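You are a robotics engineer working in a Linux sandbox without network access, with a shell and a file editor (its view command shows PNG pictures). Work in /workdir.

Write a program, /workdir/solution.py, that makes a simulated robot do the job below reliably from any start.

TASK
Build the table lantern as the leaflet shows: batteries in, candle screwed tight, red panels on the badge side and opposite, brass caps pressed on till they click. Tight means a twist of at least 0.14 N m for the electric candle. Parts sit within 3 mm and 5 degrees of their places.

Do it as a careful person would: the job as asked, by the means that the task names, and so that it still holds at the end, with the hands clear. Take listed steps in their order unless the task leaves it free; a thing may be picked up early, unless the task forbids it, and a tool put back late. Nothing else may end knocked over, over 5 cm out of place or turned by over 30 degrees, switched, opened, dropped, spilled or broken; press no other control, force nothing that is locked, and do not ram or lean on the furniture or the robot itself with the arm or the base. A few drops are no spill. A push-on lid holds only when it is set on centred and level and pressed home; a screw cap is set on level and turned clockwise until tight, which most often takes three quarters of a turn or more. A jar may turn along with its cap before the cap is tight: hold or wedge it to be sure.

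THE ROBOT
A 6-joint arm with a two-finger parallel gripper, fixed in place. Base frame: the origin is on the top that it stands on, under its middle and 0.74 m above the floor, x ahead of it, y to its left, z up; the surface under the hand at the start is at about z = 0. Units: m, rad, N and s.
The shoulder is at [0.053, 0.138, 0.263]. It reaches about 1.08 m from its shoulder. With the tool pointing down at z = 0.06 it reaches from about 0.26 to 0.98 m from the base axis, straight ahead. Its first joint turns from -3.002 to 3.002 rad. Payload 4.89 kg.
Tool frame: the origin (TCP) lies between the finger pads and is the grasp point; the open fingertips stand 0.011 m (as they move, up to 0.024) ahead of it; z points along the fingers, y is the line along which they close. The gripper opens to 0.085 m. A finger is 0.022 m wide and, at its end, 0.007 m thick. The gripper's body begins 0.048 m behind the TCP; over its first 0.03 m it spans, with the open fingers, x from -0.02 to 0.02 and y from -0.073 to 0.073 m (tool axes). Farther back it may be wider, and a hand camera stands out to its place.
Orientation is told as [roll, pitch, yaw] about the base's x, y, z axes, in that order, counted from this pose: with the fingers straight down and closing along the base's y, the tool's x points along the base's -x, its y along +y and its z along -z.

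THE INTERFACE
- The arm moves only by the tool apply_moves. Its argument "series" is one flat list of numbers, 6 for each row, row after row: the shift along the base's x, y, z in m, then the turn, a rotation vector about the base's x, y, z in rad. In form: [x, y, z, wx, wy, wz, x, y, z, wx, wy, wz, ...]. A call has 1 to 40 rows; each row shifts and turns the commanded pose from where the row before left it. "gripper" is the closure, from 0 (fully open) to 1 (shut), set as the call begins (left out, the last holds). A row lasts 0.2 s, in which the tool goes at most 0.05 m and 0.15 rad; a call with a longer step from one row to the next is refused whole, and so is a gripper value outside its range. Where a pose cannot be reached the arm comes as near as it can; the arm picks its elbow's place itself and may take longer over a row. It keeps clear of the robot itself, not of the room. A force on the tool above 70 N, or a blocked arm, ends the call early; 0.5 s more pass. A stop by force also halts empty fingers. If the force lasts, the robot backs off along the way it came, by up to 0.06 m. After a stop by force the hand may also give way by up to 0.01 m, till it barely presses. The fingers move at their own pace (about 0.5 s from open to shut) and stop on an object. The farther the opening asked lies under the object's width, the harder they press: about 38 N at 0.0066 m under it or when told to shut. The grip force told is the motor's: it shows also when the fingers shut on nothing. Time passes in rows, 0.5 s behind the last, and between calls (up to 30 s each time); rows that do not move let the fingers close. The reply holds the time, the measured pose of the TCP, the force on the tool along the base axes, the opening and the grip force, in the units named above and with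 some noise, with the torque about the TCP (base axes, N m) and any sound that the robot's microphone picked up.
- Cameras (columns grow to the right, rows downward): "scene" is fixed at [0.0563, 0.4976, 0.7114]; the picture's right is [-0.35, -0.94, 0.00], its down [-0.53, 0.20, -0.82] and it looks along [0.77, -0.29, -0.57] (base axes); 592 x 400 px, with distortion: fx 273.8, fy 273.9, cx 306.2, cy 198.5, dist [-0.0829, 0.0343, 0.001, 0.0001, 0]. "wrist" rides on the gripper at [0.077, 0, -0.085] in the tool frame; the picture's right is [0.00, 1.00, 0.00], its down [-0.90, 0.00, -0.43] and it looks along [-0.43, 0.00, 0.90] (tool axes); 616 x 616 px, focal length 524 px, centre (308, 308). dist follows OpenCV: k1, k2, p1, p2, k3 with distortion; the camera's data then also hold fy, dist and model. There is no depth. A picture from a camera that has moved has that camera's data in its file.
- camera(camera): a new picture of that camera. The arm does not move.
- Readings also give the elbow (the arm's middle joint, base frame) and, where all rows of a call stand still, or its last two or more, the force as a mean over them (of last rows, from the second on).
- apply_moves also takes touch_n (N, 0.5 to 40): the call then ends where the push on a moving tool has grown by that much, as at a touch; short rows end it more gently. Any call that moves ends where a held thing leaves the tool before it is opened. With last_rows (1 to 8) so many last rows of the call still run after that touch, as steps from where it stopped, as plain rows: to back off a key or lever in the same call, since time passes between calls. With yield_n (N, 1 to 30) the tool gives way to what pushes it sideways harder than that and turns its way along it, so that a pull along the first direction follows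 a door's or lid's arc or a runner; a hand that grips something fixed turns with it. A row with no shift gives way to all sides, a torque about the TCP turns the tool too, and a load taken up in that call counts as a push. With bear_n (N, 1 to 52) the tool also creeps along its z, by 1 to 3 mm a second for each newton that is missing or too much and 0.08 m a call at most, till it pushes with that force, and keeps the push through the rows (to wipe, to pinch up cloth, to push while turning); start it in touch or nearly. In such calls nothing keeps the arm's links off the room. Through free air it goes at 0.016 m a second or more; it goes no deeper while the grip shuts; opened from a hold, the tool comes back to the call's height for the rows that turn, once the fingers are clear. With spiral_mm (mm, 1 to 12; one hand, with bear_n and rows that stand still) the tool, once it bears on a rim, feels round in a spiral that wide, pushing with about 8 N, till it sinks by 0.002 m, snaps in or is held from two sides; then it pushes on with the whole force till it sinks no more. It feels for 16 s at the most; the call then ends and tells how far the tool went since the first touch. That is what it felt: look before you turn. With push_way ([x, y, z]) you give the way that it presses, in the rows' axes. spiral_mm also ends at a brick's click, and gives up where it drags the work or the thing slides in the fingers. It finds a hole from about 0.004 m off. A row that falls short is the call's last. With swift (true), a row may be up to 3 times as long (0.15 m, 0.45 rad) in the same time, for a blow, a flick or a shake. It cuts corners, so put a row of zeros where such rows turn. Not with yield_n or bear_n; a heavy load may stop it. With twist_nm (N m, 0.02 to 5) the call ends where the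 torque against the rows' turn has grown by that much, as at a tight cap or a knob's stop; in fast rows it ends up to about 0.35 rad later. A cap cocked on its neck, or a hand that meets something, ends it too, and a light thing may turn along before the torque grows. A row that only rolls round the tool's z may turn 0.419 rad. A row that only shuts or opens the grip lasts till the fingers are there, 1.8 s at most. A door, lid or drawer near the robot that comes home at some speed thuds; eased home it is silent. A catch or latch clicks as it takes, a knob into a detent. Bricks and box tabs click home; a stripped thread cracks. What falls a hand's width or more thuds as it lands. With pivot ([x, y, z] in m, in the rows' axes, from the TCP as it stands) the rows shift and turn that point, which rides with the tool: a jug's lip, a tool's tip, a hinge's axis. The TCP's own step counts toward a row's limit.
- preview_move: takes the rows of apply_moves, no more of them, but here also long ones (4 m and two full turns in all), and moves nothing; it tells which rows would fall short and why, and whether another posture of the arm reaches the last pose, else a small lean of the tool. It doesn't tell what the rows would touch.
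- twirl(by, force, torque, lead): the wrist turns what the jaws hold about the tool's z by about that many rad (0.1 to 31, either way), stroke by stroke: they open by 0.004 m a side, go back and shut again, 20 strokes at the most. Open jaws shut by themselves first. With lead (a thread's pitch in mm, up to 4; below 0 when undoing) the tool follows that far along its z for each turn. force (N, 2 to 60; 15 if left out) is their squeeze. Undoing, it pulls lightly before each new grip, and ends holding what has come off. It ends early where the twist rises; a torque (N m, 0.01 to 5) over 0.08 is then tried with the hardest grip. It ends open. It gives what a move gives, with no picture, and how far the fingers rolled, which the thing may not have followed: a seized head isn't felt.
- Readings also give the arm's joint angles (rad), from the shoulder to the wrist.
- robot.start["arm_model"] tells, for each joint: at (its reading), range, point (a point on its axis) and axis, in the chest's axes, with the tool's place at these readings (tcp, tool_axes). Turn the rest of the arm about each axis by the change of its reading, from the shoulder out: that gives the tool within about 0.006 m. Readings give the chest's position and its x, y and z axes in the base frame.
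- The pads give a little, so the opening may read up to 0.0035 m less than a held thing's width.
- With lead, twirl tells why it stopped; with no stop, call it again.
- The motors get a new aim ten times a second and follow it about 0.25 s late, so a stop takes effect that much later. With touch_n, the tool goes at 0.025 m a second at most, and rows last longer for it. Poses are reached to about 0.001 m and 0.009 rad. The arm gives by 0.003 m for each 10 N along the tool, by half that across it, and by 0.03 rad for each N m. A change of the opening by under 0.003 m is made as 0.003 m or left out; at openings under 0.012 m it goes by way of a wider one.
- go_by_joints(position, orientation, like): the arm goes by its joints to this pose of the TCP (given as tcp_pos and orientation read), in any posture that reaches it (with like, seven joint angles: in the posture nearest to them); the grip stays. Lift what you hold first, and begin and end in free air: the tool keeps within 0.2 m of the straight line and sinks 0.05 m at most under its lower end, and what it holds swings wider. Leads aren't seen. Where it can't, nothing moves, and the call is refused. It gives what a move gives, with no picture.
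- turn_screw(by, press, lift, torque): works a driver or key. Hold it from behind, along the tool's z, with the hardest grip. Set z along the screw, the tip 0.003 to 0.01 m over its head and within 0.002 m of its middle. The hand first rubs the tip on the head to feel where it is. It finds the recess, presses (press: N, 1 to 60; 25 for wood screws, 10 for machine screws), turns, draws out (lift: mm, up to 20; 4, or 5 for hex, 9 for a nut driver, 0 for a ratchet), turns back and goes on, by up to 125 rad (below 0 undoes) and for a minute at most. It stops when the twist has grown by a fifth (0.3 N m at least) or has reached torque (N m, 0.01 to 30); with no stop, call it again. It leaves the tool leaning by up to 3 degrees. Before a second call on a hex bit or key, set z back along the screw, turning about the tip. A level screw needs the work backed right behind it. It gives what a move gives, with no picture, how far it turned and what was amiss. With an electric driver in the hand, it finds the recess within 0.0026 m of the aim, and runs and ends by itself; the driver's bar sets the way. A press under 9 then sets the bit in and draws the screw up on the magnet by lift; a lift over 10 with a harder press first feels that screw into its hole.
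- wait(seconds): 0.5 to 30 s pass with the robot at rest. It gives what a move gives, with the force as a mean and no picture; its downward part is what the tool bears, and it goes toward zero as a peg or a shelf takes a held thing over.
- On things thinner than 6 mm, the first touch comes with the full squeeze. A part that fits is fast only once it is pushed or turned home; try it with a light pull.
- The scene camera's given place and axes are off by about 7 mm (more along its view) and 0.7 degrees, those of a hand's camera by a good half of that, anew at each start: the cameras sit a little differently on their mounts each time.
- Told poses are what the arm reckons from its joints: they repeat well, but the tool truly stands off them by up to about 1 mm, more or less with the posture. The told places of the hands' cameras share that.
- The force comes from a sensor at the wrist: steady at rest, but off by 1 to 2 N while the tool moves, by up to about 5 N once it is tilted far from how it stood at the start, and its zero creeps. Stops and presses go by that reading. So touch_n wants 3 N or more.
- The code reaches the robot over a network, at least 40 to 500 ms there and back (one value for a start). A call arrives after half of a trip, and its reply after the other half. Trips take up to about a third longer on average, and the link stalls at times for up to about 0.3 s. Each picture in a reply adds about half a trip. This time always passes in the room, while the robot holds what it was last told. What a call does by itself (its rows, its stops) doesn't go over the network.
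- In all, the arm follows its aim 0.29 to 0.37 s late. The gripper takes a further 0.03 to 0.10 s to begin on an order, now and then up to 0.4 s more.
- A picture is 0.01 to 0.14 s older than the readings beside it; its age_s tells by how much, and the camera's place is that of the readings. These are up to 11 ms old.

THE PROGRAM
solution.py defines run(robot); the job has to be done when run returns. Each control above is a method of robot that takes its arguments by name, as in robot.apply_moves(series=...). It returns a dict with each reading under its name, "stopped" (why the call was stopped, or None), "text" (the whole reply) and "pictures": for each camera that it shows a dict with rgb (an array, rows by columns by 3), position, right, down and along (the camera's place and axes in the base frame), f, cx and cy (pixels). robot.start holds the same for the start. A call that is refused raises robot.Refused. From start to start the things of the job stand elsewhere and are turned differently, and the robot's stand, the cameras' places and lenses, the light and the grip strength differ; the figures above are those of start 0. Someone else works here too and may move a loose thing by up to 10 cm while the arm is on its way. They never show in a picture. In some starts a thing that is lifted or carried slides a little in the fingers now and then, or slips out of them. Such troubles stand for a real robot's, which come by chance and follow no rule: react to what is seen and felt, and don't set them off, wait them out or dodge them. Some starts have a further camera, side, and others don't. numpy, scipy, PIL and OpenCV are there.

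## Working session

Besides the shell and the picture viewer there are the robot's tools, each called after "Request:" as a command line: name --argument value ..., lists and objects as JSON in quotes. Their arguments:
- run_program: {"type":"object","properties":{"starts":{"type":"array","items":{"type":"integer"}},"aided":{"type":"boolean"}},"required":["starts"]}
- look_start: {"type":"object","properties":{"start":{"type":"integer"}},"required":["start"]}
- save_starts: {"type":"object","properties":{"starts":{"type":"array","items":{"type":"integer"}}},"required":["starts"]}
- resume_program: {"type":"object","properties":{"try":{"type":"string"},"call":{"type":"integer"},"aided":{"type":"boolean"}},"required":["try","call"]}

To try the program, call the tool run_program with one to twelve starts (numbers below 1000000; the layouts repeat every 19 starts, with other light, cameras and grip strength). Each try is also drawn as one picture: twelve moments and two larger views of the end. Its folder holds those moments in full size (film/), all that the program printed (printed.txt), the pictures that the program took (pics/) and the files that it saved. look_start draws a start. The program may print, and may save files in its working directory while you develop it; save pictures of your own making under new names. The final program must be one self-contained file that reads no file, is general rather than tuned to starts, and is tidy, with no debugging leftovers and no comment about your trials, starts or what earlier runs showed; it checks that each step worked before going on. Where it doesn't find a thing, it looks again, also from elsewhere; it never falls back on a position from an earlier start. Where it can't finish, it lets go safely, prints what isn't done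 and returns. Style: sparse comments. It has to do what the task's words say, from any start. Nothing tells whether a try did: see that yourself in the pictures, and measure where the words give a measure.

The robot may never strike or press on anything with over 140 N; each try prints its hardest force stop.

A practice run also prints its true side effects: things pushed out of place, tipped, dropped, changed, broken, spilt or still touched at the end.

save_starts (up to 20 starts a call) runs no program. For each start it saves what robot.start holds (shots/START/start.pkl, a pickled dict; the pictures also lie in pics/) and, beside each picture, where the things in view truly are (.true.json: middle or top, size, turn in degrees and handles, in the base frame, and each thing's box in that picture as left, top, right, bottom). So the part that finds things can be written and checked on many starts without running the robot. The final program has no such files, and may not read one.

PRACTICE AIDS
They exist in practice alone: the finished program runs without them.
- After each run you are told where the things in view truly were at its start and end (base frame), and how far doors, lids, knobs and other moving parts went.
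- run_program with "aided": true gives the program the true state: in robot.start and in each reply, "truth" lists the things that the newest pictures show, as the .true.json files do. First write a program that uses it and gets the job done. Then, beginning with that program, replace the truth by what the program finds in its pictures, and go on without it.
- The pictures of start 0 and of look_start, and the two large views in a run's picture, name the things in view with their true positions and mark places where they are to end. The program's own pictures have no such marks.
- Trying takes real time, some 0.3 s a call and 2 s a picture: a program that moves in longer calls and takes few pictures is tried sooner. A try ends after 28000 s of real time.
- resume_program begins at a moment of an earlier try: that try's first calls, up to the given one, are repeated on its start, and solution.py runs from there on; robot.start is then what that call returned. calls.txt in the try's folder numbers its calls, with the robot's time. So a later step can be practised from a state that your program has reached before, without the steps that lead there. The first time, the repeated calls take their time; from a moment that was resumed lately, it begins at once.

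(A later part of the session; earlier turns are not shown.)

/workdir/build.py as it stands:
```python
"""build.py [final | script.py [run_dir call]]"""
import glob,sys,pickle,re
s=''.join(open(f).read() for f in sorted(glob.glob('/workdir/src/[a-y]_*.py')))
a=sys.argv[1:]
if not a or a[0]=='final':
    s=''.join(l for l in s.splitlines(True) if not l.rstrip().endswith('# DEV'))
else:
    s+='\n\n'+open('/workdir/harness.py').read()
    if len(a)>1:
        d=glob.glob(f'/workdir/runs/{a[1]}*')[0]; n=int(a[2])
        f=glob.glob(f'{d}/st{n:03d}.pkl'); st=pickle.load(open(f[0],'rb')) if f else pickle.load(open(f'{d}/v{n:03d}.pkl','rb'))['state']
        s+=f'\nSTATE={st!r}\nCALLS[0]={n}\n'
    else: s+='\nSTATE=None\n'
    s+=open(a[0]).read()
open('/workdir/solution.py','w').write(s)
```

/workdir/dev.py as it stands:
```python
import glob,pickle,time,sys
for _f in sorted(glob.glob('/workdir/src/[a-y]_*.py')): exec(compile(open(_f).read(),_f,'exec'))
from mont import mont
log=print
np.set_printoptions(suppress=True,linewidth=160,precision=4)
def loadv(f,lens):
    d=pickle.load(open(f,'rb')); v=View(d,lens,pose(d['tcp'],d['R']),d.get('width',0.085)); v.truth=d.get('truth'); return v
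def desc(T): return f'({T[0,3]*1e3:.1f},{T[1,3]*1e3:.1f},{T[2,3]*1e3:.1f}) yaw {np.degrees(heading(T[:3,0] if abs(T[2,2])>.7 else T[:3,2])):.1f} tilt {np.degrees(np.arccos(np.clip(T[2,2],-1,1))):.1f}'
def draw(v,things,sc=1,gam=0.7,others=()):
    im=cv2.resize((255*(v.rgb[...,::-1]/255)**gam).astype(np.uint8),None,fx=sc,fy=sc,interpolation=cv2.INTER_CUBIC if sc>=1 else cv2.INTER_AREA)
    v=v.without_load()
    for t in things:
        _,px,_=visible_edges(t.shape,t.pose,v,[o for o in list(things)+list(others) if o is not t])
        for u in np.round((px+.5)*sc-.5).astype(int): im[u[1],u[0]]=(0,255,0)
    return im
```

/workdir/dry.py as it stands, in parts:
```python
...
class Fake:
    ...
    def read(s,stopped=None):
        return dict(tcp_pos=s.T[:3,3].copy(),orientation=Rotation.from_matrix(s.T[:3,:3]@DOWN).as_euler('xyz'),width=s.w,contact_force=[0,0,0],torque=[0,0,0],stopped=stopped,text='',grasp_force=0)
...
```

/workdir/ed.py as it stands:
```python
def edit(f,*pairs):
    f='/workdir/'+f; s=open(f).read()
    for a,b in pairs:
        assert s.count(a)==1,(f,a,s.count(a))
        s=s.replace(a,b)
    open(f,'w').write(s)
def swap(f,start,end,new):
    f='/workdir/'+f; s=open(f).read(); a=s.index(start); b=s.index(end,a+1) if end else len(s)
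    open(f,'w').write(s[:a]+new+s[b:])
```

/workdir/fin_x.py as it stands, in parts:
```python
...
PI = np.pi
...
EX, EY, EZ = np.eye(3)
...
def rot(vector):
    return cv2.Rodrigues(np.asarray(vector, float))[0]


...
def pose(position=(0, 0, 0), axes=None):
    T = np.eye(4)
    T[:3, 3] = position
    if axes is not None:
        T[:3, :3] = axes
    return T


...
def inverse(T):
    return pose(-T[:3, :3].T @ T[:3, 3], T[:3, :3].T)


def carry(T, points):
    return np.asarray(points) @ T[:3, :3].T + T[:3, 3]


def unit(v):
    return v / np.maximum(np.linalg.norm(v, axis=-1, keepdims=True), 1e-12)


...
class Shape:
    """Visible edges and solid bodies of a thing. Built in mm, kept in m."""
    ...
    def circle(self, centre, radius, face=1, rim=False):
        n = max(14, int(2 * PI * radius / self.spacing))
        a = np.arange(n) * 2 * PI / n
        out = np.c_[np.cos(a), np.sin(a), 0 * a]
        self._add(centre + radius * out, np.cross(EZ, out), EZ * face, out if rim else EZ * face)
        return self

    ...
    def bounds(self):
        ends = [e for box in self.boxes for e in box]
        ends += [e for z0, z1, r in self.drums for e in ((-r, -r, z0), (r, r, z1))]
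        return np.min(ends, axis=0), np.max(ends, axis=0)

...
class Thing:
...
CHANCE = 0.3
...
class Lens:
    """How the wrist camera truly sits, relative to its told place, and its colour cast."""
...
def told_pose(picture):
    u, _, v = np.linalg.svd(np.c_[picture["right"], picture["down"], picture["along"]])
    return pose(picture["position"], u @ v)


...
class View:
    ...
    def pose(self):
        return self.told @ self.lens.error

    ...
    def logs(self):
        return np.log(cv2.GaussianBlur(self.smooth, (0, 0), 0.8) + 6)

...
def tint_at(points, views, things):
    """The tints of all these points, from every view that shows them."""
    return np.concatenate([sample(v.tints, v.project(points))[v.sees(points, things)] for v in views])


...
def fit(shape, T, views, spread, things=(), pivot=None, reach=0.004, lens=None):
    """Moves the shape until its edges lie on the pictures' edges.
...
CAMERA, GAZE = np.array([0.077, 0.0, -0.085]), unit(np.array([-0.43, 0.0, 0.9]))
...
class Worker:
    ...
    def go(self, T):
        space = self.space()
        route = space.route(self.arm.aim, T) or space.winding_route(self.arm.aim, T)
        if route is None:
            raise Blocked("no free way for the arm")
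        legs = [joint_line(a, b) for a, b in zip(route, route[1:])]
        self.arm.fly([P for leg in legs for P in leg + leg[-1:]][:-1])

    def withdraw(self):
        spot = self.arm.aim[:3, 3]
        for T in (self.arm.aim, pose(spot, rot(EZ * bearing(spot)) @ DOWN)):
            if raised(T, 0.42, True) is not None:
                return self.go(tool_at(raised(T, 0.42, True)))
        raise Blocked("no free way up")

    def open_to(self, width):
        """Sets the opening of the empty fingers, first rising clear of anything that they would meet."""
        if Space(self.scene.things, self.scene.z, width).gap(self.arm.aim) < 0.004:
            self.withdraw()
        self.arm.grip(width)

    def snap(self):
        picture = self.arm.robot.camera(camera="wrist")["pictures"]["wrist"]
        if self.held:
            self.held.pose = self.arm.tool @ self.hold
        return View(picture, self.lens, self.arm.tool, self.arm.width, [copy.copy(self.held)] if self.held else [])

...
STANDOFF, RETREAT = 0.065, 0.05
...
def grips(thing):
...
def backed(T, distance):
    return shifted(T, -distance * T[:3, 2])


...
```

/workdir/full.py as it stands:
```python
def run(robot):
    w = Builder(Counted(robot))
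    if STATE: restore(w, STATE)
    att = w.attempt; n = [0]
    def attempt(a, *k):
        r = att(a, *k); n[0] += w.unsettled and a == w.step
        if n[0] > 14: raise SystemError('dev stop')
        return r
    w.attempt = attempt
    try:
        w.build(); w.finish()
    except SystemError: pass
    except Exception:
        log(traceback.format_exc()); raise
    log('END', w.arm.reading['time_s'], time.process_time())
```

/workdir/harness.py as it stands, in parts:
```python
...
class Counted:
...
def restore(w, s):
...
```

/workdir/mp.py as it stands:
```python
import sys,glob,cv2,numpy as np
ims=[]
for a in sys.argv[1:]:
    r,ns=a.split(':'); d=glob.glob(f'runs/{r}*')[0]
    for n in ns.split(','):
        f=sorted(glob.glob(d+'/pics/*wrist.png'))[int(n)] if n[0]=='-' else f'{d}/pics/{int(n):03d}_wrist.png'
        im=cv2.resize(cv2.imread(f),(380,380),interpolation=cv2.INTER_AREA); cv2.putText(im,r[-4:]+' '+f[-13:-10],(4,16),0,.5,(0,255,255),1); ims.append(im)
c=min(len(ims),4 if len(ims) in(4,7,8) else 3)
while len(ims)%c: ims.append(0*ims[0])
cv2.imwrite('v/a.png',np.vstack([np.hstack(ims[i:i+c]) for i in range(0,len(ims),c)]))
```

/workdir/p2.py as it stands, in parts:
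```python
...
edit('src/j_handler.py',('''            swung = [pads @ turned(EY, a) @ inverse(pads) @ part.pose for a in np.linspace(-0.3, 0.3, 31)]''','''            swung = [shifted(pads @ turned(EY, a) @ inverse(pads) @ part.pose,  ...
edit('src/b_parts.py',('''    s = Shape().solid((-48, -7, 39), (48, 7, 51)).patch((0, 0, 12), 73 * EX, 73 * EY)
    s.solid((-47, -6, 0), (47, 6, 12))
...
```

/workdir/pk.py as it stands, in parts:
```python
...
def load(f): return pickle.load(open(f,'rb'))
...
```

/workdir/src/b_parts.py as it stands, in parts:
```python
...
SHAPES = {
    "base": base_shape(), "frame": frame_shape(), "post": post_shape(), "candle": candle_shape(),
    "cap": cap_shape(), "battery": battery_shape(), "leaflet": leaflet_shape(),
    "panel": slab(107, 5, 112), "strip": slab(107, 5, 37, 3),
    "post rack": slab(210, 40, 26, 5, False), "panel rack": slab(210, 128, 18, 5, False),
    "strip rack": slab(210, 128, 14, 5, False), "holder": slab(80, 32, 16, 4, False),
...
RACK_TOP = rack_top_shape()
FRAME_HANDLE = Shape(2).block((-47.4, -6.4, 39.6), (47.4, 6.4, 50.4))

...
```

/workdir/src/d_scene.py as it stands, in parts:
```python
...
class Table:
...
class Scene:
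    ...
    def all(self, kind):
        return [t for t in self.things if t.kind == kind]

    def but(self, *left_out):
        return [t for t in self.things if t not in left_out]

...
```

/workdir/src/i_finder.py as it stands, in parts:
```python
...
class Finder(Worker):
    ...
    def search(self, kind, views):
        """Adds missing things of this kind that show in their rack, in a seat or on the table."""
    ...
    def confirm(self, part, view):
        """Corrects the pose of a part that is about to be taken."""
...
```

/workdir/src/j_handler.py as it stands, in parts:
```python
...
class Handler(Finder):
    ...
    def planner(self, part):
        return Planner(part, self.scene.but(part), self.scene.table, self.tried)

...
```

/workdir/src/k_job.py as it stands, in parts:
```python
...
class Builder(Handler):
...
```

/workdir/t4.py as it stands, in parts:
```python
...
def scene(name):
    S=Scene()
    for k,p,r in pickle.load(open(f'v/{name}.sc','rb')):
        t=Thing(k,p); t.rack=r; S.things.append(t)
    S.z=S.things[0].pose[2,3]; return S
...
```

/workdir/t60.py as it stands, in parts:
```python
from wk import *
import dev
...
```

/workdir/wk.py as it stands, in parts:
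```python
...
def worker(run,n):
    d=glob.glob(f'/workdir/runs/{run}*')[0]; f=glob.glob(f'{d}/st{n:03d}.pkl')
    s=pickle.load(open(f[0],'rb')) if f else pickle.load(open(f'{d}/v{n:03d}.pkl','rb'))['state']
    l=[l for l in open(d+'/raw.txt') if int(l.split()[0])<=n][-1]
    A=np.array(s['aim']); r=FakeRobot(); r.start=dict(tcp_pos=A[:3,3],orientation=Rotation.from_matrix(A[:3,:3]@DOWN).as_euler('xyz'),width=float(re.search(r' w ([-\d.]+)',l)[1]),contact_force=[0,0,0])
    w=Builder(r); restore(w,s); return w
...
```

Request:
resume_program --try "060_start1020" --call 427 --aided true

```text
start 1020: the program ran to its end; ended at 1018 s after 2 calls; force stops 0; side effects: none; picture: runs/077_start1020/film.png
truly, at the start (base frame, m): lantern base middle [0.606, -0.343, 0.048], turned -36.0 degrees; lantern battery middle [0.75, -0.351, 0.045], turned -146.0 degrees; lantern battery middle [0.746, -0.162, 0.045], turned 178.0 degrees; grooved post middle [0.54, -0.148, 0.122], turned 90.0 degrees; grooved post middle [0.54, -0.092, 0.122], turned 180.0 degrees; grooved post middle [0.54, -0.038, 0.122], turned 90.0 degrees; grooved post middle [0.54, 0.017, 0.122], turned 0.0 degrees; red paper panel middle [0.58, -0.665, 0.08], turned 180.0 degrees; lattice strip middle [0.745, -0.663, 0.043], turned 180.0 degrees; blue paper panel middle [0.58, -0.61, 0.08], turned -180.0 degrees; lattice strip middle [0.745, -0.608, 0.043], turned 180.0 degrees; red paper panel middle [0.58, -0.555, 0.08], turned 180.0 degrees; lattice strip middle [0.745, -0.553, 0.043], turned 180.0 degrees; blue paper panel middle [0.58, -0.495, 0.08], turned -180.0 degrees; lattice strip middle [0.745, -0.498, 0.043], turned 180.0 degrees; lantern top frame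 middle [0.694, 0.042, 0.045], turned 92.0 degrees
truly, at the end (base frame, m): lantern base middle [0.606, -0.343, 0.048], turned -36.0 degrees; grooved post middle [0.687, -0.331, 0.131], turned 144.0 degrees; grooved post middle [0.594, -0.262, 0.131], turned -126.0 degrees; grooved post middle [0.619, -0.424, 0.131], turned 53.0 degrees; grooved post middle [0.525, -0.355, 0.131], turned -36.0 degrees; red paper panel middle [0.641, -0.297, 0.111], turned -36.0 degrees; lattice strip middle [0.653, -0.378, 0.186], turned 53.0 degrees; blue paper panel middle [0.653, -0.378, 0.111], turned 54.0 degrees; lattice strip middle [0.641, -0.297, 0.186], turned -36.0 degrees; red paper panel middle [0.572, -0.39, 0.111], turned -36.0 degrees; blue paper panel middle [0.559, -0.309, 0.111], turned -126.0 degrees; lattice strip middle [0.559, -0.309, 0.186], turned -126.0 degrees; lantern top frame middle [0.606, -0.343, 0.23], turned -36.0 degrees; electric candle middle [0.606, -0.343, 0.103], turned -26.0 degrees; corner cap middle [0.594, -0.262, 0.228], turned 9.0 degrees; corner cap middle [0.525, -0.355, 0.228], turned -112.0 degrees
{((0.606, -0.343, 0.103), 0)}
```

Request:
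resume_program --try "059_start1016" --call 508 --aided true

```text
start 1016: the program ran to its end; ended at 1194 s after 2 calls; force stops 0; side effects: none; picture: runs/078_start1016/film.png
truly, at the start (base frame, m): lantern base middle [0.664, -0.369, 0.048], turned -115.0 degrees; lantern battery middle [0.821, -0.441, 0.045], turned -14.0 degrees; lantern battery middle [0.8, 0.044, 0.045], turned -24.0 degrees; grooved post middle [0.54, -0.148, 0.122], turned 90.0 degrees; grooved post middle [0.54, -0.092, 0.122], turned 180.0 degrees; grooved post middle [0.54, -0.038, 0.122], turned 90.0 degrees; grooved post middle [0.54, 0.017, 0.122], turned 0.0 degrees; red paper panel middle [0.58, -0.665, 0.08], turned 180.0 degrees; lattice strip middle [0.745, -0.663, 0.043], turned 180.0 degrees; blue paper panel middle [0.58, -0.61, 0.08], turned -180.0 degrees; lattice strip middle [0.745, -0.608, 0.043], turned 180.0 degrees; red paper panel middle [0.58, -0.555, 0.08], turned 180.0 degrees; lattice strip middle [0.745, -0.553, 0.043], turned 180.0 degrees; blue paper panel middle [0.58, -0.495, 0.08], turned -180.0 degrees; lattice strip middle [0.745, -0.498, 0.043], turned 180.0 degrees; lantern top frame middle [0.673, 0.035, 0.045], turned 81.0 degrees
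truly, at the end (base frame, m): lantern base middle [0.744, -0.366, 0.048], turned -117.0 degrees; lantern battery middle [0.748, -0.359, 0.08], turned 65.0 degrees; lantern battery middle [0.741, -0.374, 0.08], turned -140.0 degrees; grooved post middle [0.822, -0.34, 0.131], turned 154.0 degrees; grooved post middle [0.718, -0.288, 0.131], turned -117.0 degrees; grooved post middle [0.77, -0.444, 0.131], turned 64.0 degrees; grooved post middle [0.666, -0.392, 0.131], turned -26.0 degrees; red paper panel middle [0.796, -0.392, 0.111], turned 63.0 degrees; lattice strip middle [0.718, -0.418, 0.186], turned 154.0 degrees; blue paper panel middle [0.77, -0.314, 0.111], turned -26.0 degrees; lattice strip middle [0.77, -0.314, 0.186], turned 154.0 degrees; red paper panel middle [0.692, -0.341, 0.111], turned -116.0 degrees; lattice strip middle [0.796, -0.392, 0.186], turned 63.0 degrees; blue paper panel middle [0.718, -0.418, 0.111], turned -26.0 degrees; lattice strip middle [0.692, -0.341, 0.186], turned -116.0 degrees; lantern top frame middle [0.744, -0.366, 0.23], turned -117.0 degrees
set()
```

Request:
resume_program --try "059_start1015" --call 468 --aided true

```text
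start 1015: the program ran to its end; ended at 1335 s after 2 calls; force stops 0; side effects: none; picture: runs/079_start1015/film.png
truly, at the start (base frame, m): lantern base middle [0.683, -0.299, 0.048], turned 142.0 degrees; lantern battery middle [0.844, -0.232, 0.045], turned -56.0 degrees; lantern battery middle [0.881, -0.187, 0.045], turned 140.0 degrees; grooved post middle [0.59, -0.148, 0.122], turned 90.0 degrees; grooved post middle [0.59, -0.092, 0.122], turned 180.0 degrees; grooved post middle [0.59, -0.038, 0.122], turned 90.0 degrees; grooved post middle [0.59, 0.017, 0.122], turned 0.0 degrees; red paper panel middle [0.63, -0.665, 0.08], turned 180.0 degrees; lattice strip middle [0.795, -0.662, 0.043], turned 180.0 degrees; blue paper panel middle [0.63, -0.61, 0.08], turned -180.0 degrees; lattice strip middle [0.795, -0.607, 0.043], turned 180.0 degrees; red paper panel middle [0.63, -0.555, 0.08], turned 180.0 degrees; lattice strip middle [0.795, -0.552, 0.043], turned 180.0 degrees; blue paper panel middle [0.63, -0.495, 0.08], turned -180.0 degrees; lattice strip middle [0.795, -0.497, 0.043], turned 180.0 degrees; lantern top frame middle [0.744, 0.11, 0.045], turned -12.0 degrees
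truly, at the end (base frame, m): lantern base middle [0.682, -0.299, 0.048], turned 142.0 degrees; lantern battery middle [0.676, -0.294, 0.08], turned -93.0 degrees; lantern battery middle [0.689, -0.304, 0.08], turned -49.0 degrees; grooved post middle [0.692, -0.381, 0.131], turned 52.0 degrees; grooved post middle [0.764, -0.289, 0.131], turned 142.0 degrees; grooved post middle [0.673, -0.218, 0.131], turned -128.0 degrees; grooved post middle [0.601, -0.309, 0.131], turned -38.0 degrees; red paper panel middle [0.718, -0.254, 0.111], turned -38.0 degrees; lattice strip middle [0.637, -0.264, 0.186], turned -128.0 degrees; blue paper panel middle [0.728, -0.335, 0.111], turned 52.0 degrees; lattice strip middle [0.728, -0.335, 0.186], turned 52.0 degrees; red paper panel middle [0.647, -0.345, 0.111], turned -38.0 degrees; lattice strip middle [0.718, -0.254, 0.186], turned -38.0 degrees; blue paper panel middle [0.637, -0.264, 0.111], turned -128.0 degrees; lattice strip middle [0.647, -0.345, 0.186], turned -38.0 degrees; lantern top frame middle [0.682, -0.3, 0.23], turned -38.0 degrees
set()
```

Request:
resume_program --try "059_start1014" --call 445 --aided true

```text
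start 1014: the program ran to its end; ended at 1214 s after 2 calls; force stops 0; side effects: none; picture: runs/080_start1014/film.png
truly, at the start (base frame, m): lantern base middle [0.764, -0.286, 0.048], turned 29.0 degrees; lantern battery middle [0.754, -0.09, 0.045], turned 65.0 degrees; lantern battery middle [0.494, -0.119, 0.045], turned -62.0 degrees; grooved post middle [0.59, -0.148, 0.122], turned 90.0 degrees; grooved post middle [0.59, -0.092, 0.122], turned 180.0 degrees; grooved post middle [0.59, -0.038, 0.122], turned 90.0 degrees; grooved post middle [0.59, 0.017, 0.122], turned 0.0 degrees; red paper panel middle [0.63, -0.665, 0.08], turned -180.0 degrees; lattice strip middle [0.795, -0.663, 0.043], turned -180.0 degrees; blue paper panel middle [0.63, -0.61, 0.08], turned -180.0 degrees; lattice strip middle [0.795, -0.608, 0.043], turned -180.0 degrees; red paper panel middle [0.63, -0.555, 0.08], turned -180.0 degrees; lattice strip middle [0.795, -0.553, 0.043], turned -180.0 degrees; blue paper panel middle [0.63, -0.495, 0.08], turned -180.0 degrees; lattice strip middle [0.795, -0.498, 0.043], turned -180.0 degrees; lantern top frame middle [0.774, 0.05, 0.045], turned 78.0 degrees
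truly, at the end (base frame, m): lantern base middle [0.763, -0.285, 0.048], turned 29.0 degrees; lantern battery middle [0.771, -0.281, 0.08], turned 95.0 degrees; lantern battery middle [0.756, -0.29, 0.08], turned -78.0 degrees; grooved post middle [0.843, -0.308, 0.131], turned 119.0 degrees; grooved post middle [0.741, -0.364, 0.131], turned 29.0 degrees; grooved post middle [0.786, -0.206, 0.131], turned -151.0 degrees; grooved post middle [0.684, -0.263, 0.131], turned -61.0 degrees; red paper panel middle [0.791, -0.336, 0.111], turned 29.0 degrees; lattice strip middle [0.735, -0.235, 0.186], turned -151.0 degrees; blue paper panel middle [0.814, -0.257, 0.111], turned 119.0 degrees; lattice strip middle [0.792, -0.336, 0.186], turned 29.0 degrees; red paper panel middle [0.735, -0.235, 0.111], turned -151.0 degrees; lattice strip middle [0.814, -0.257, 0.186], turned 119.0 degrees; blue paper panel middle [0.713, -0.313, 0.111], turned -61.0 degrees; lattice strip middle [0.713, -0.313, 0.186], turned -61.0 degrees; lantern top frame middle [0.764, -0.286, 0.23], turned 29.0 degrees
set()
```

```bash
cd /workdir && python3 build.py final && cmp solution.py runs/060_start1023/solution.py && echo restored; python3 mp.py 060_start1019:440,444,447,451,471,475,478,483,488,498,504,521
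```

```text
restored
```

View /workdir/v/a.png

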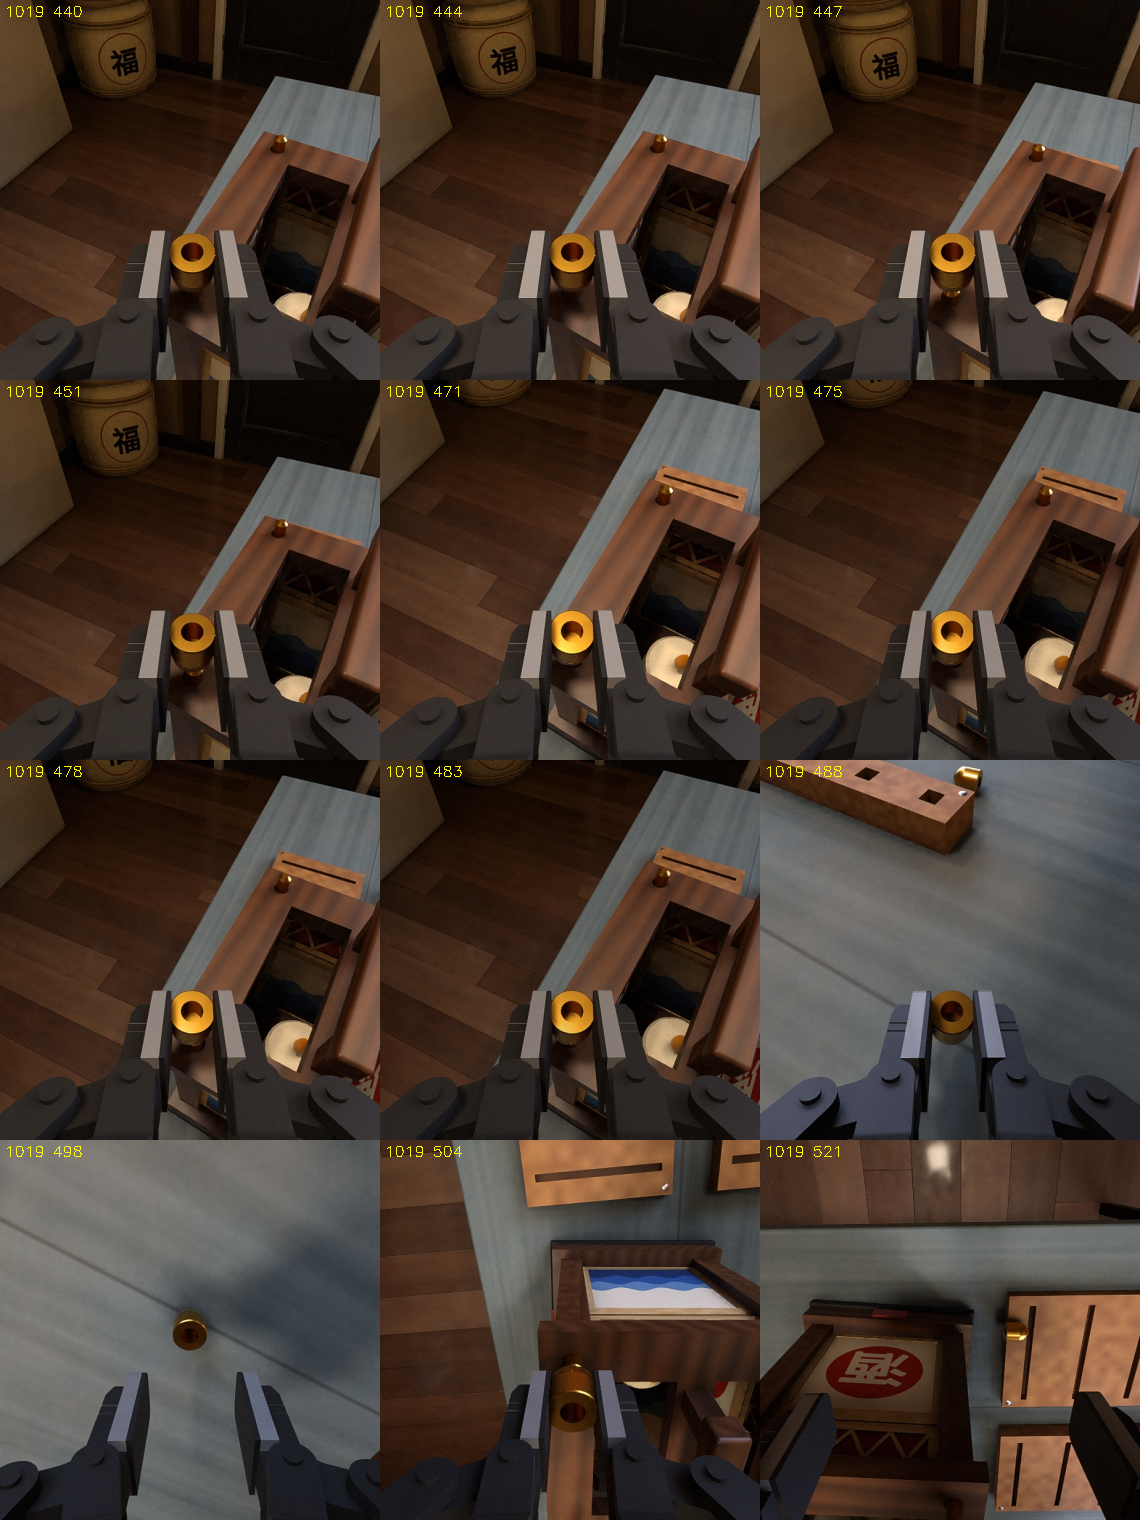

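```bash
cd /workdir && grep -n "cap" src/c_vision.py src/d_scene.py src/i_finder.py; grep -n "def confirm" -A32 src/i_finder.py; grep -n "^def \|^class " src/c_vision.py src/d_scene.py
```

```text
src/d_scene.py:47:    "cap": [pose(), tipped(1, 9)],
src/d_scene.py:54:CUES = {"battery": [(green, 0.017)], "cap": [(brassy, 0.009)], "candle": [(brassy, 0.08), (creamy, 0.035)]}
src/i_finder.py:52:        for kind in ("candle", "battery", "cap"):
237:    def confirm(self, part, view):
238-        """Corrects the pose of a part that is about to be taken."""
239-        before, rest = part.pose, Scene(self.scene.but(part), self.scene.table)
240-        if part.astray:
241-            found = fit(part.shape, before, [view], (0.002, 0.002, 0.0007, 0.02, 0.02, 0.04), rest.things)
242-        elif f"{part.kind} rack" in RACKS:
243-            found = fit(part.shape, before, [view], (0.001, 0.001, 0.0003, 0.01, 0.003, 0.01), rest.things, before, 0.002)
244-        else:
245-            turn = 0 if part.kind in ROUND and part.upright else 0.1
246-            found = fit(part.shape, before, [view], (0.004, 0.004, 0, 0, 0, turn), rest.things)
247-        log('  confirm', diff(inverse(before) @ found.pose), found.score, found.count)  # DEV
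248-        for rival in rest.find_round(part.kind, [view]) if part.kind in ROUND else ():
249-            other = Thing(part.kind, rival.pose)
250-            if rival.score > found.score + 0.1 and np.linalg.norm(other.centre - part.centre) < 0.04 and rest.room_for(other):
251-                log('  rival', desc(rival.pose), rival.score)  # DEV
252-                found = rival
253-        if found.score < least_score(part.kind) - 0.02:
254-            self.forget(part)
255-            raise Trouble(f"the {part.kind} is not where it was")
256-        part.pose = found.pose
257-        if not near(before, part.pose, 0.007, 0.3):
258-            raise Trouble(f"the {part.kind} has shifted")
src/c_vision.py:9:class Lens:
src/c_vision.py:17:def told_pose(picture):
src/c_vision.py:22:def gradients(image):
src/c_vision.py:26:def edge_field(image, blur, floor):
src/c_vision.py:33:def sample(image, pixels):
src/c_vision.py:40:class View:
src/c_vision.py:98:def covered(eye, points, things):
src/c_vision.py:110:def visible_edges(shape, T, view, things):
src/c_vision.py:123:def likeness(shape, T, views, things, shifts):
src/c_vision.py:135:def likeliest(shape, poses, views, things, span=0.0, step=0.002, axes=(EX, EY)):
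src/c_vision.py:143:def tint_at(points, views, things):
src/c_vision.py:148:def nearby_edges(view, pixels, normals, reach):
src/c_vision.py:162:class Fit:
src/c_vision.py:170:def fit(shape, T, views, spread, things=(), pivot=None, reach=0.004, lens=None):
src/c_vision.py:218:class Plan:
src/d_scene.py:11:def bare(t):
src/d_scene.py:15:def brassy(t):
src/d_scene.py:19:def green(t):
src/d_scene.py:23:def creamy(t):
src/d_scene.py:27:def reddish(t):
src/d_scene.py:31:def bluish(t):
src/d_scene.py:35:def walnut(t):
src/d_scene.py:39:def tipped(quarters, height):
src/d_scene.py:60:def least_score(kind):
src/d_scene.py:65:def marking(cue, xs, ys, zs, shows):
src/d_scene.py:72:def in_disc(x, _, z):
src/d_scene.py:77:def in_lattice(x, _, z):
src/d_scene.py:93:def breed_poses(shape, markings, views, masks, table):
src/d_scene.py:144:def lookalikes(kind, T):
src/d_scene.py:156:def colour_match(markings, T, views, things):
src/d_scene.py:164:class Table:
src/d_scene.py:192:class Scene:
src/d_scene.py:348:def rack_load(kind, T):
src/d_scene.py:353:def fit_racked(thing, views, others):
src/d_scene.py:364:def showing(views, point, radius):
src/d_scene.py:376:def table_colour(views):
src/d_scene.py:383:def is_paper(T, views):
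src/d_scene.py:389:def is_red(T, views, things):
src/d_scene.py:402:def facing_badge(T, views, things):
src/d_scene.py:413:def grooved(T, face, views, things):
src/d_scene.py:425:def facing_grooves(T, views, things, both):
```

```bash
cd /workdir && sed -n '9,20p;33,72p;143,147p;162,176p' src/c_vision.py; grep -n "def find_round" -A42 src/d_scene.py; sed -n 60,63p src/d_scene.py; python3 - <<'E'
import cv2,numpy as np
d='runs/060_start1019/pics/'
ims=[]
for n in (432,464,498):
    im=cv2.imread(f'{d}{n}_wrist.png'); ims.append(cv2.resize(im[240:400,228:388],(320,320),interpolation=cv2.INTER_CUBIC))
cv2.imwrite('v/a.png',np.hstack(ims))
E
```

```text
class Lens:
    """How the wrist camera truly sits, relative to its told place, and its colour cast."""

    def __init__(self):
        self.error = np.eye(4)
        self.cast = np.zeros(3, np.float32)


def told_pose(picture):
    u, _, v = np.linalg.svd(np.c_[picture["right"], picture["down"], picture["along"]])
    return pose(picture["position"], u @ v)

def sample(image, pixels):
    grid = np.asarray(pixels, np.float32)
    flat = grid.reshape(grid.shape[0], -1, 2)
    found = cv2.remap(image, flat, None, cv2.INTER_LINEAR, borderMode=cv2.BORDER_REPLICATE)
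    return found.reshape(grid.shape[:-1] + image.shape[2:])


class View:
    def __init__(self, picture, lens, tool, width, load=()):
        self.rgb = np.ascontiguousarray(picture["rgb"], np.uint8)
        self.told, self.lens, self.tool, self.load = told_pose(picture), lens, tool, load
        self.hand = hand_shape(round(width / MM))
        self.focal = picture["f"]
        self.middle = np.array([picture["cx"], picture["cy"]]) - 0.5
        self.size = np.array(self.rgb.shape[1::-1])

    @property
    def pose(self):
        return self.told @ self.lens.error

    def smooth(self):
        return cv2.GaussianBlur(self.rgb.astype(np.float32), (0, 0), 0.7)

    def slopes(self):
        return gradients(self.smooth)

    def field(self):
        return edge_field(self.rgb, 1.5, 0.04)

    def logs(self):
        return np.log(cv2.GaussianBlur(self.smooth, (0, 0), 0.8) + 6)

    @property
    def tints(self):
        """Log colours with the table's own colour taken out."""
        return self.logs - self.lens.cast
def tint_at(points, views, things):
    """The tints of all these points, from every view that shows them."""
    return np.concatenate([sample(v.tints, v.project(points))[v.sees(points, things)] for v in views])


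class Fit:
    """A pose, the share of its edge points that the pictures bear out, and how far that is beyond chance."""

    def __init__(self, place, score, count):
        self.pose, self.score, self.count = place, score, count
        self.support = (score - CHANCE) * np.sqrt(count)


def fit(shape, T, views, spread, things=(), pivot=None, reach=0.004, lens=None):
    """Moves the shape until its edges lie on the pictures' edges.

    spread is the expected error along and about the axes of the pivot pose.
    With a lens, the camera's mounting error is solved for as well.
    """
    if pivot is None:
327:    def find_round(self, kind, views):
328-        """Places where the pictures show a round thing of this kind, the best first."""
329-        shape, fits = SHAPES[kind], []
330-        for spot, rest in self.colour_spots(kind, views):
331-            best = showing(views, spot, 0)[:4]
332-            yaws = [0] if rest[2, 2] > 0.9 else np.arange(0, 2 * PI, min(PI / 8, 0.012 / shape.radius))
333-            for T in likeliest(shape, [level(*spot, yaw) @ rest for yaw in yaws], best, self.things, 0.006, 0.0015)[:3]:
334-                fits.append(fit(shape, T, best, ON_TABLE, self.things, reach=0.1 * shape.radius))
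335-        return sorted((f for f in fits if f.count > 25), key=lambda f: -f.score)
336-
337-    def add_found(self, kind, fits, wanted, astray=False):
338-        added = []
339-        for found in fits:
340-            thing = Thing(kind, found.pose)
341-            thing.astray = astray
342-            if found.score > least_score(kind) and len(self.all(kind)) < wanted and self.room_for(thing):
343-                self.things.append(thing)
344-                added.append(thing)
345-        return added
346-
347-
348-def rack_load(kind, T):
349-    part, foot = RACKS[kind]
350-    return [Thing(part, T @ level(x, 0, foot, PI / 2)) for x in RACK_SLOTS]
351-
352-
353-def fit_racked(thing, views, others):
354-    """How a part stands in the slot in whose middle it was put."""
355-    if thing.kind == "post":
356-        turns, spread = [turned(EZ, k * PI / 2) for k in range(4)], (0.001, 0.001, 0.0005, 0.008, 0.008, 0.02)
357-    else:
358-        turns = [turned(EX, a) for a in np.linspace(-1, 1, 25) * RACK_LEAN[thing.kind]]
359-        spread = (0.002, 0.001, 0.0005, 0.02, 0.002, 0.01)
360-    T = likeliest(thing.shape, [thing.pose @ turn for turn in turns], views, others, 0.001, 0.001)[0]
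361-    return fit(thing.shape, T, views, spread, others, T, 0.003 if thing.kind == "post" else 0.002)
362-
363-
364-def showing(views, point, radius):
365-    """The views that have this ball in their field, the nearest first."""
366-    def depth(view):
367-        return np.linalg.norm(point - view.pose[:3, 3])
368-
369-    def inside(view):
def least_score(kind):
    """The share of a thing's edges that have to show. Fewer will do where its colour gives it away."""
    return 0.41 if kind in CUES else 0.48
```

View /workdir/v/a.png

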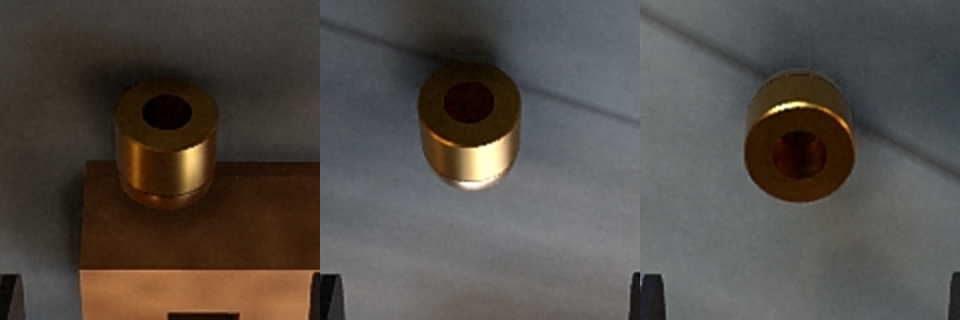

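```bash
cd /workdir && cat wk.py | head -30; sed -n '110,134p;148,161p;176,216p' src/c_vision.py; grep -n "^CHANCE\|^ON_TABLE" src/*.py; grep -h -A2 "TAKE cap" runs/055_start189/log.txt | head -4; cat runs/060_start1019/pics/432_wrist.json | head -c 400
```

```text
from sv import *
import re
_h=open('harness.py').read()
exec(_h[_h.index('def restore'):]); exec(_h[_h.index('def diff'):_h.index('T0 =')])
class FakeRobot:
    class Refused(Exception): pass
def worker(run,n):
    d=glob.glob(f'/workdir/runs/{run}*')[0]; f=glob.glob(f'{d}/st{n:03d}.pkl')
    s=pickle.load(open(f[0],'rb')) if f else pickle.load(open(f'{d}/v{n:03d}.pkl','rb'))['state']
    l=[l for l in open(d+'/raw.txt') if int(l.split()[0])<=n][-1]
    A=np.array(s['aim']); r=FakeRobot(); r.start=dict(tcp_pos=A[:3,3],orientation=Rotation.from_matrix(A[:3,:3]@DOWN).as_euler('xyz'),width=float(re.search(r' w ([-\d.]+)',l)[1]),contact_force=[0,0,0])
    w=Builder(r); restore(w,s); return w
def nearest(w,T,width=None,k=3):
    sp=w.space(); b=body_balls(joints_for(T),width or sp.width,sp.load); out=[]
    for t in w.scene.but(w.held):
        g=t.shape.distance(carry(inverse(t.pose),b[:,:3]))-b[:,3]; i=g.argmin(); out.append((round(g[i]*1e3,1),t.kind,int(i-len(b)),b[i].round(3)))
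    return sorted(out,key=lambda o:o[0])[:k]
def visible_edges(shape, T, view, things):
    """Edge points in the room, their pixels and their normals in the picture."""
    eye = carry(inverse(T), view.pose[:3, 3])
    points, tangents, facing = shape.outline(eye)
    keep = facing & ~shape.hides(eye, points, -0.0003)
    points, tangents = carry(T, points[keep]), tangents[keep] @ T[:3, :3].T
    keep = view.sees(points, things)
    points, tangents = points[keep], tangents[keep]
    pixels = view.project(points)
    along = unit(view.project(points + 1e-4 * tangents) - pixels)
    return points, pixels, along[:, ::-1] * (1, -1)


def likeness(shape, T, views, things, shifts):
    """A quick, tolerant measure of how well the pictures show the shape at each shift."""
    total, count = np.zeros(len(shifts)), 10
    for view in views:
        points, _, n = visible_edges(shape, T, view, things)
        if len(points):
            field = sample(view.field, view.project(points + shifts[:, None]))
            total += np.sum(field * np.c_[n[:, 0] ** 2 - n[:, 1] ** 2, 2 * n[:, 0] * n[:, 1]], axis=(1, 2))
            count += len(points)
    return total / count


def nearby_edges(view, pixels, normals, reach):
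    """Offsets and weights of the picture's edges along each normal."""
    steps = np.arange(-reach - 1, reach + 2)
    line = pixels[:, None] + normals[:, None] * steps[:, None]
    gx, gy = (sample(g, line) for g in view.slopes)
    nx, ny = normals[:, 0, None, None], normals[:, 1, None, None]
    across, along = np.linalg.norm(gx * nx + gy * ny, axis=2), np.linalg.norm(gx * ny - gy * nx, axis=2)
    a, b, c = across[:, :-2], across[:, 1:-1], across[:, 2:]
    contrast = b / (sample(view.smooth, line)[:, 1:-1].mean(2) + 30)
    peak = (b >= a) & (b > c) & (b > 1.6 * along[:, 1:-1]) & (contrast > 0.025)
    offsets = steps[1:-1] + np.where(peak, 0.5 * (a - c) / np.minimum(a - 2 * b + c, -1e-6), 0)
    return offsets, peak * contrast ** 2 / (contrast ** 2 + 0.06 ** 2)


    if pivot is None:
        pivot = pose(carry(T, np.mean(shape.bounds, axis=0)))
    spread = np.r_[spread, [0.005] * 3 + [0.01] * 3] if lens else np.array(spread, float)
    moved = np.zeros(len(spread))
    for share in (1, 0.6, 0.35, 0.2, 0, 0):
        rows, offsets, weights, scales = [], [], [], []
        for view in views:
            points, pixels, normals = visible_edges(shape, T, view, things)
            if not len(points):
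                continue
            C = view.pose
            local = carry(inverse(C), points)
            pull = np.c_[normals, -np.sum(normals * local[:, :2], axis=1) / local[:, 2]] * view.focal / local[:, 2:]
            pull = pull @ C[:3, :3].T
            frames = [(pivot, 1), (C, -1)] if lens else [(pivot, 1)]
            rows.append(np.hstack([s * np.c_[pull @ F[:3, :3], np.cross(points - F[:3, 3], pull) @ F[:3, :3]]
                                   for F, s in frames]) * spread)
            span = int(np.clip(share * reach * view.focal / np.median(local[:, 2]), 2, 30))
            for found, store in zip(nearby_edges(view, pixels, normals, span), (offsets, weights)):
                store.append(np.pad(found, ((0, 0), (0, 61 - found.shape[1]))))
            scales.append(np.full(len(points), span))
        if sum(map(len, rows)) < 8:
            return Fit(T, 0.0, 0)
        J, offsets, weights, scales = map(np.concatenate, (rows, offsets, weights, scales))
        best = np.argsort(-weights, axis=1)[:, :5]
        offsets, weights = (np.take_along_axis(a, best, 1) for a in (offsets, weights))
        step, index = np.zeros(len(spread)), np.arange(len(J))
        for narrowing in (0.7, 0.6, 0.5, 0.4, 0.35, 0.35):
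            width = scales * narrowing
            belief = weights * np.exp(-0.5 * ((offsets - (J @ step)[:, None]) / width[:, None]) ** 2)
            chosen = belief.argmax(1)
            w = belief[index, chosen] / (1 + width)
            step = np.linalg.solve((J.T * w) @ J + np.eye(len(step)), (J.T * w) @ offsets[index, chosen] - moved)
        moved += step
        step = step * spread
        after = pivot @ pose(step[:3], rot(step[3:6]))
        T, pivot = after @ inverse(pivot) @ T, after
        if lens:
            lens.error = lens.error @ pose(step[6:9], rot(step[9:]))
    return Fit(T, float(np.mean(np.max(weights * np.exp(-0.5 * (offsets / 1.1) ** 2), axis=1))), len(J))

src/c_vision.py:5:CHANCE = 0.3
src/c_vision.py:6:ON_TABLE, ANY_WAY = (0.01, 0.01, 0, 0, 0, 0.2), (0.004, 0.004, 0.004, 0.05, 0.05, 0.05)
[70 361s] TAKE cap (868.5,-362.7,28.9) yaw 74.4 tilt 90.0 0.05 [-0.46  1.23  0.71  2.01  1.94  1.37]
[73 365s]   confirm d(0.0,-0.3,0.2)mm r(-9,-0,-0) 0.644 62
[75 369s]   gripped 0.018 d(0.2,-0.7,-0.1)mm r(-2,-1,0) [0.7 0.8 0.4] 41.8
--
{"position": [0.7119, 0.0274, 0.1597], "right": [0.0176, -0.9999, 0.0007], "down": [-0.6877, -0.0116, 0.7259], "along": [-0.7258, -0.0133, -0.6878], "f": 524.3, "cx": 308.0, "cy": 308.0, "age_s": 0.051}
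```

```bash
cd /workdir && grep -n "^def " sv.py; cat > t68.py <<'E'
"""cap direction: cases (view, right pose, others) from dev runs' pre-grasp pictures"""
from wk import *
def view_of(d,n):
    p=pickle.load(open(f'{d}/v{n:03d}.pkl','rb')); w=worker(os.path.basename(d),n)
    s=p['state']; restore(w,s); T=p['told']
    pic=dict(rgb=cv2.imdecode(p['jpg'],1),position=T[:3,3],right=T[:3,0],down=T[:3,1],along=T[:3,2],f=p['f'],cx=p['mid'][0]+.5,cy=p['mid'][1]+.5)
    return w,View(pic,w.lens,p['tool'],p['width'])
def cases(pat='runs/05[0-58]_*'):
    for d in sorted(glob.glob(pat)):
        if not os.path.exists(d+'/log.txt'): continue
        L=open(d+'/log.txt').read().splitlines()
        for a,b in zip(L,L[1:]):
            m=re.search(r'TAKE cap \(([-\d.]+),([-\d.]+),.*tilt 9',a)
            if m and 'confirm' in b:
                n=int(b[1:].split()[0]); w,v=view_of(d,n)
                cap=min(w.scene.all('cap'),key=lambda t:np.hypot(*(t.pose[:2,3]*1e3-(float(m[1]),float(m[2])))))
                yield f'{d[5:]}:{n}',w,v,cap
def bad():
    for n in (432,464,498):
        f=f'runs/060_start1019/pics/{n}_wrist'; j=json.load(open(f+'.json')); j['rgb']=cv2.imread(f+'.png')[...,::-1]
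        C=told_pose(j); R=np.c_[[0,1,0],[-.9,0,-.43],[-.43,0,.9]]; R=R/np.linalg.norm(R,axis=0); tool=C@inverse(pose(CAMERA,R))
        w=Builder.__new__(Builder); w.lens=Lens(); w.scene=Scene((),Table()); w.scene.table.z=.0204
        v=View(j,w.lens,tool,.034); w.lens.cast=np.median(v.logs[150:230,200:400].reshape(-1,3),0)
        px={432:(311,312),464:(303,303),498:(308,308)}[n]; ray=C[:3,:3]@np.r_[(px-v.middle)/v.focal,1]; c=C[:3,3]+ray*(.0294-C[2,3])/ray[2]
        z=unit(ray*(1,1,0)); T=pose(c-.0103*z,np.c_[np.cross(np.cross(z,EZ),z),np.cross(z,EZ),z])
        cap=Thing('cap',T); w.scene.things.append(cap); yield f'1019:{n}',w,v,cap
BORE=Shape(1).circle((0,0,0),4,-1)
FLIP=pose(.0207*EZ,rot(EX*PI))
def dark(T,v,things):
    a=np.arange(16)*PI/8; ring=np.c_[np.cos(a),np.sin(a),0*a]
    i,o=(tint_at(carry(T,r*ring),[v],things) for r in (.0025,.006))
    return np.median(o.mean(1))-np.median(i.mean(1)) if min(len(i),len(o))>5 else np.nan
if __name__=='__main__':
    import json; out=[]
    for name,w,v,cap in itertools.chain(bad(),cases()):
        row=[]; th=w.scene.but(cap)
        for T in (cap.pose,cap.pose@FLIP):
            f=fit(cap.shape,T,[v],(.004,.004,0,0,0,.1),th)
            b=fit(BORE,f.pose,[v],(.0005,.0005,0,0,0,0),th,f.pose,.001)
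            row+=[-f.pose[:3,2]@unit(v.pose[:3,3]-f.pose[:3,3]),f.score,f.support,b.score,dark(f.pose,v,th)]
        out.append((name,row))
    pickle.dump(out,open('capdir.pkl','wb'))
    for n,r in out[:3]: print(n,np.round(r,2))
    A=np.array([r for n,r in out]); print(len(A))
    for lo,hi in ((-1,-.6),(-.6,-.3),(-.3,0),(0,.3),(.3,.6),(.6,1)):
        S=A[(A[:,0]>lo)&(A[:,0]<=hi)]; k=3 if lo>=0 else 8
        if len(S): print((lo,hi),len(S),*[f'{t} {np.nanpercentile(x,[0,5,50,95,100]).round(2)}' for t,x in (('dscore',S[:,1]-S[:,6]),('bore',S[:,k]),('dark',S[:,k+1]))])
E
sed -i 's/^from wk import \*/from wk import *\nimport os,json/' t68.py; timeout 550 python3 t68.py
```

```text
3:def loadview(run,n,lens=None):
1019:432 [ 0.71  0.63  3.19  0.71  1.   -0.75  0.51  1.68  0.    0.73]
1019:464 [ 0.83  0.68  3.66  0.56  0.68 -0.85  0.72  3.13  0.    0.39]
1019:498 [ 0.39  0.28 -0.23  0.18  0.11 -0.46  0.36  0.48  0.    0.11]
137
(-1, -0.6) 91 dscore [0.14 0.25 0.43 0.5  0.58] bore [0.   0.05 0.21 0.32 0.39] dark [-0.52 -0.16  0.1   0.33  0.7 ]
(-0.6, -0.3) 12 dscore [0.3  0.32 0.42 0.49 0.5 ] bore [0.02 0.04 0.22 0.39 0.46] dark [-0.39 -0.21  0.14  0.27  0.27]
(-0.3, 0) 14 dscore [0.29 0.29 0.36 0.45 0.5 ] bore [0.   0.   0.   0.06 0.16] dark [-0.26 -0.1   0.05  0.38  0.41]
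(0, 0.3) 10 dscore [0.22 0.22 0.32 0.36 0.36] bore [0.   0.   0.41 0.79 0.84] dark [0.   0.01 0.32 1.   1.2 ]
(0.3, 0.6) 7 dscore [-0.08  0.02  0.32  0.38  0.38] bore [0.18 0.37 0.83 0.93 0.93] dark [0.11 0.32 0.92 1.23 1.24]
(0.6, 1) 3 dscore [-0.04 -0.03  0.09  0.11  0.11] bore [0.56 0.58 0.71 0.81 0.82] dark [0.68 0.72 1.   1.12 1.13]
```

```bash
cd /workdir && python3 - <<'E'
from ed import edit
edit('src/b_parts.py',("""FRAME_HANDLE = Shape(2)""","""CAP_BORE = Shape(1).circle((0, 0, 0), 4, -1)
FRAME_HANDLE = Shape(2)"""))
edit('src/d_scene.py',("""def showing(views, point, radius):""",'''def right_way_round(found, views, things):
    """A cap's fit or its reverse. The outline is alike from both ends, so a bore that shows counts extra."""
    def merit(f):
        bore = fit(CAP_BORE, f.pose, views, (0.0005, 0.0005, 0, 0, 0, 0), things, f.pose, 0.001)
        return f.score + 0.6 * max(bore.score - CHANCE, 0)

    cap = SHAPES["cap"]
    reverse = found.pose @ pose(cap.bounds[1][2] * EZ, rot(EX * PI))
    return max(found, fit(cap, reverse, views, (0.004, 0.004, 0, 0, 0, 0.1), things), key=merit)


def showing(views, point, radius):'''))
edit('src/i_finder.py',("""                found = rival
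        if found.score < least""","""                found = rival
        if part.kind == "cap":
            found = right_way_round(found, [view], rest.things)
        if found.score < least"""))
E
python3 build.py full.py; cat > t69.py <<'E'
from t68 import *
pat=sys.argv[1] if len(sys.argv)>1 else None
res=collections.Counter()
for name,w,v,cap in (cases(pat) if pat else itertools.chain(bad(),cases())):
    th=w.scene.but(cap)
    if name=='1019:498': cap.pose=pose(cap.centre*(1,1,0)+.0204*EZ)@FLIP
    for k,T in enumerate((cap.pose,cap.pose@FLIP)):
        f=right_way_round(fit(cap.shape,T,[v],(.004,.004,0,0,0,.1),th),[v],th); ok=f.pose[:3,2]@cap.pose[:3,2]>.8; res[k,bool(ok)]+=1
        if not ok or name.startswith('1019'): print(name,k,ok,round(f.score,2))
print(res)
E
timeout 550 python3 t69.py
cat > e6.py <<'E'
def run(robot):
    w = Builder(Counted(robot)); F = pose(.0207 * EZ, rot(EX * PI))
    for _ in range(4):
        if not w.attempt(w.take_stock): break
    out = []
    for cap in w.scene.all('cap'):
        right = cap.pose; cap.pose = right @ F; p = w.planner(cap)
        moves = [m for m in map(p.taking_here, p.grips[:8]) if m]
        for m in moves[:1] + moves[2:3] + moves[4:5]:
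            cap.pose = m.start
            try:
                w.open_to(m.opening); w.go(backed(m.tool, STANDOFF))
            except Trouble: continue
            v = w.snap()
            try: w.confirm(cap, v)
            except Trouble: pass
            out.append('%s%.1f' % ('ok' if cap.pose[:3, 2] @ right[:3, 2] > .8 else 'WRONG', -right[:3, 2] @ unit(v.pose[:3, 3] - right[:3, 3])))
            log('FLIPTEST', out[-1], desc(right), desc(cap.pose))
            if cap not in w.scene.things: break
        cap.pose = right
    w.withdraw(); print(*out)
E
python3 build.py e6.py
```

```text
1019:432 0 True 0.63
1019:432 1 True 0.62
1019:464 0 True 0.68
1019:464 1 False 0.72
1019:498 0 True 0.67
1019:498 1 True 0.67
052_start171:433 1 False 0.39
054_start187:356 1 False 0.42
055_start189:432 1 False 0.36
055_start202:357 1 False 0.35
055_start202:383 1 False 0.4
Counter({(0, True): 137, (1, True): 131, (1, False): 6})
```

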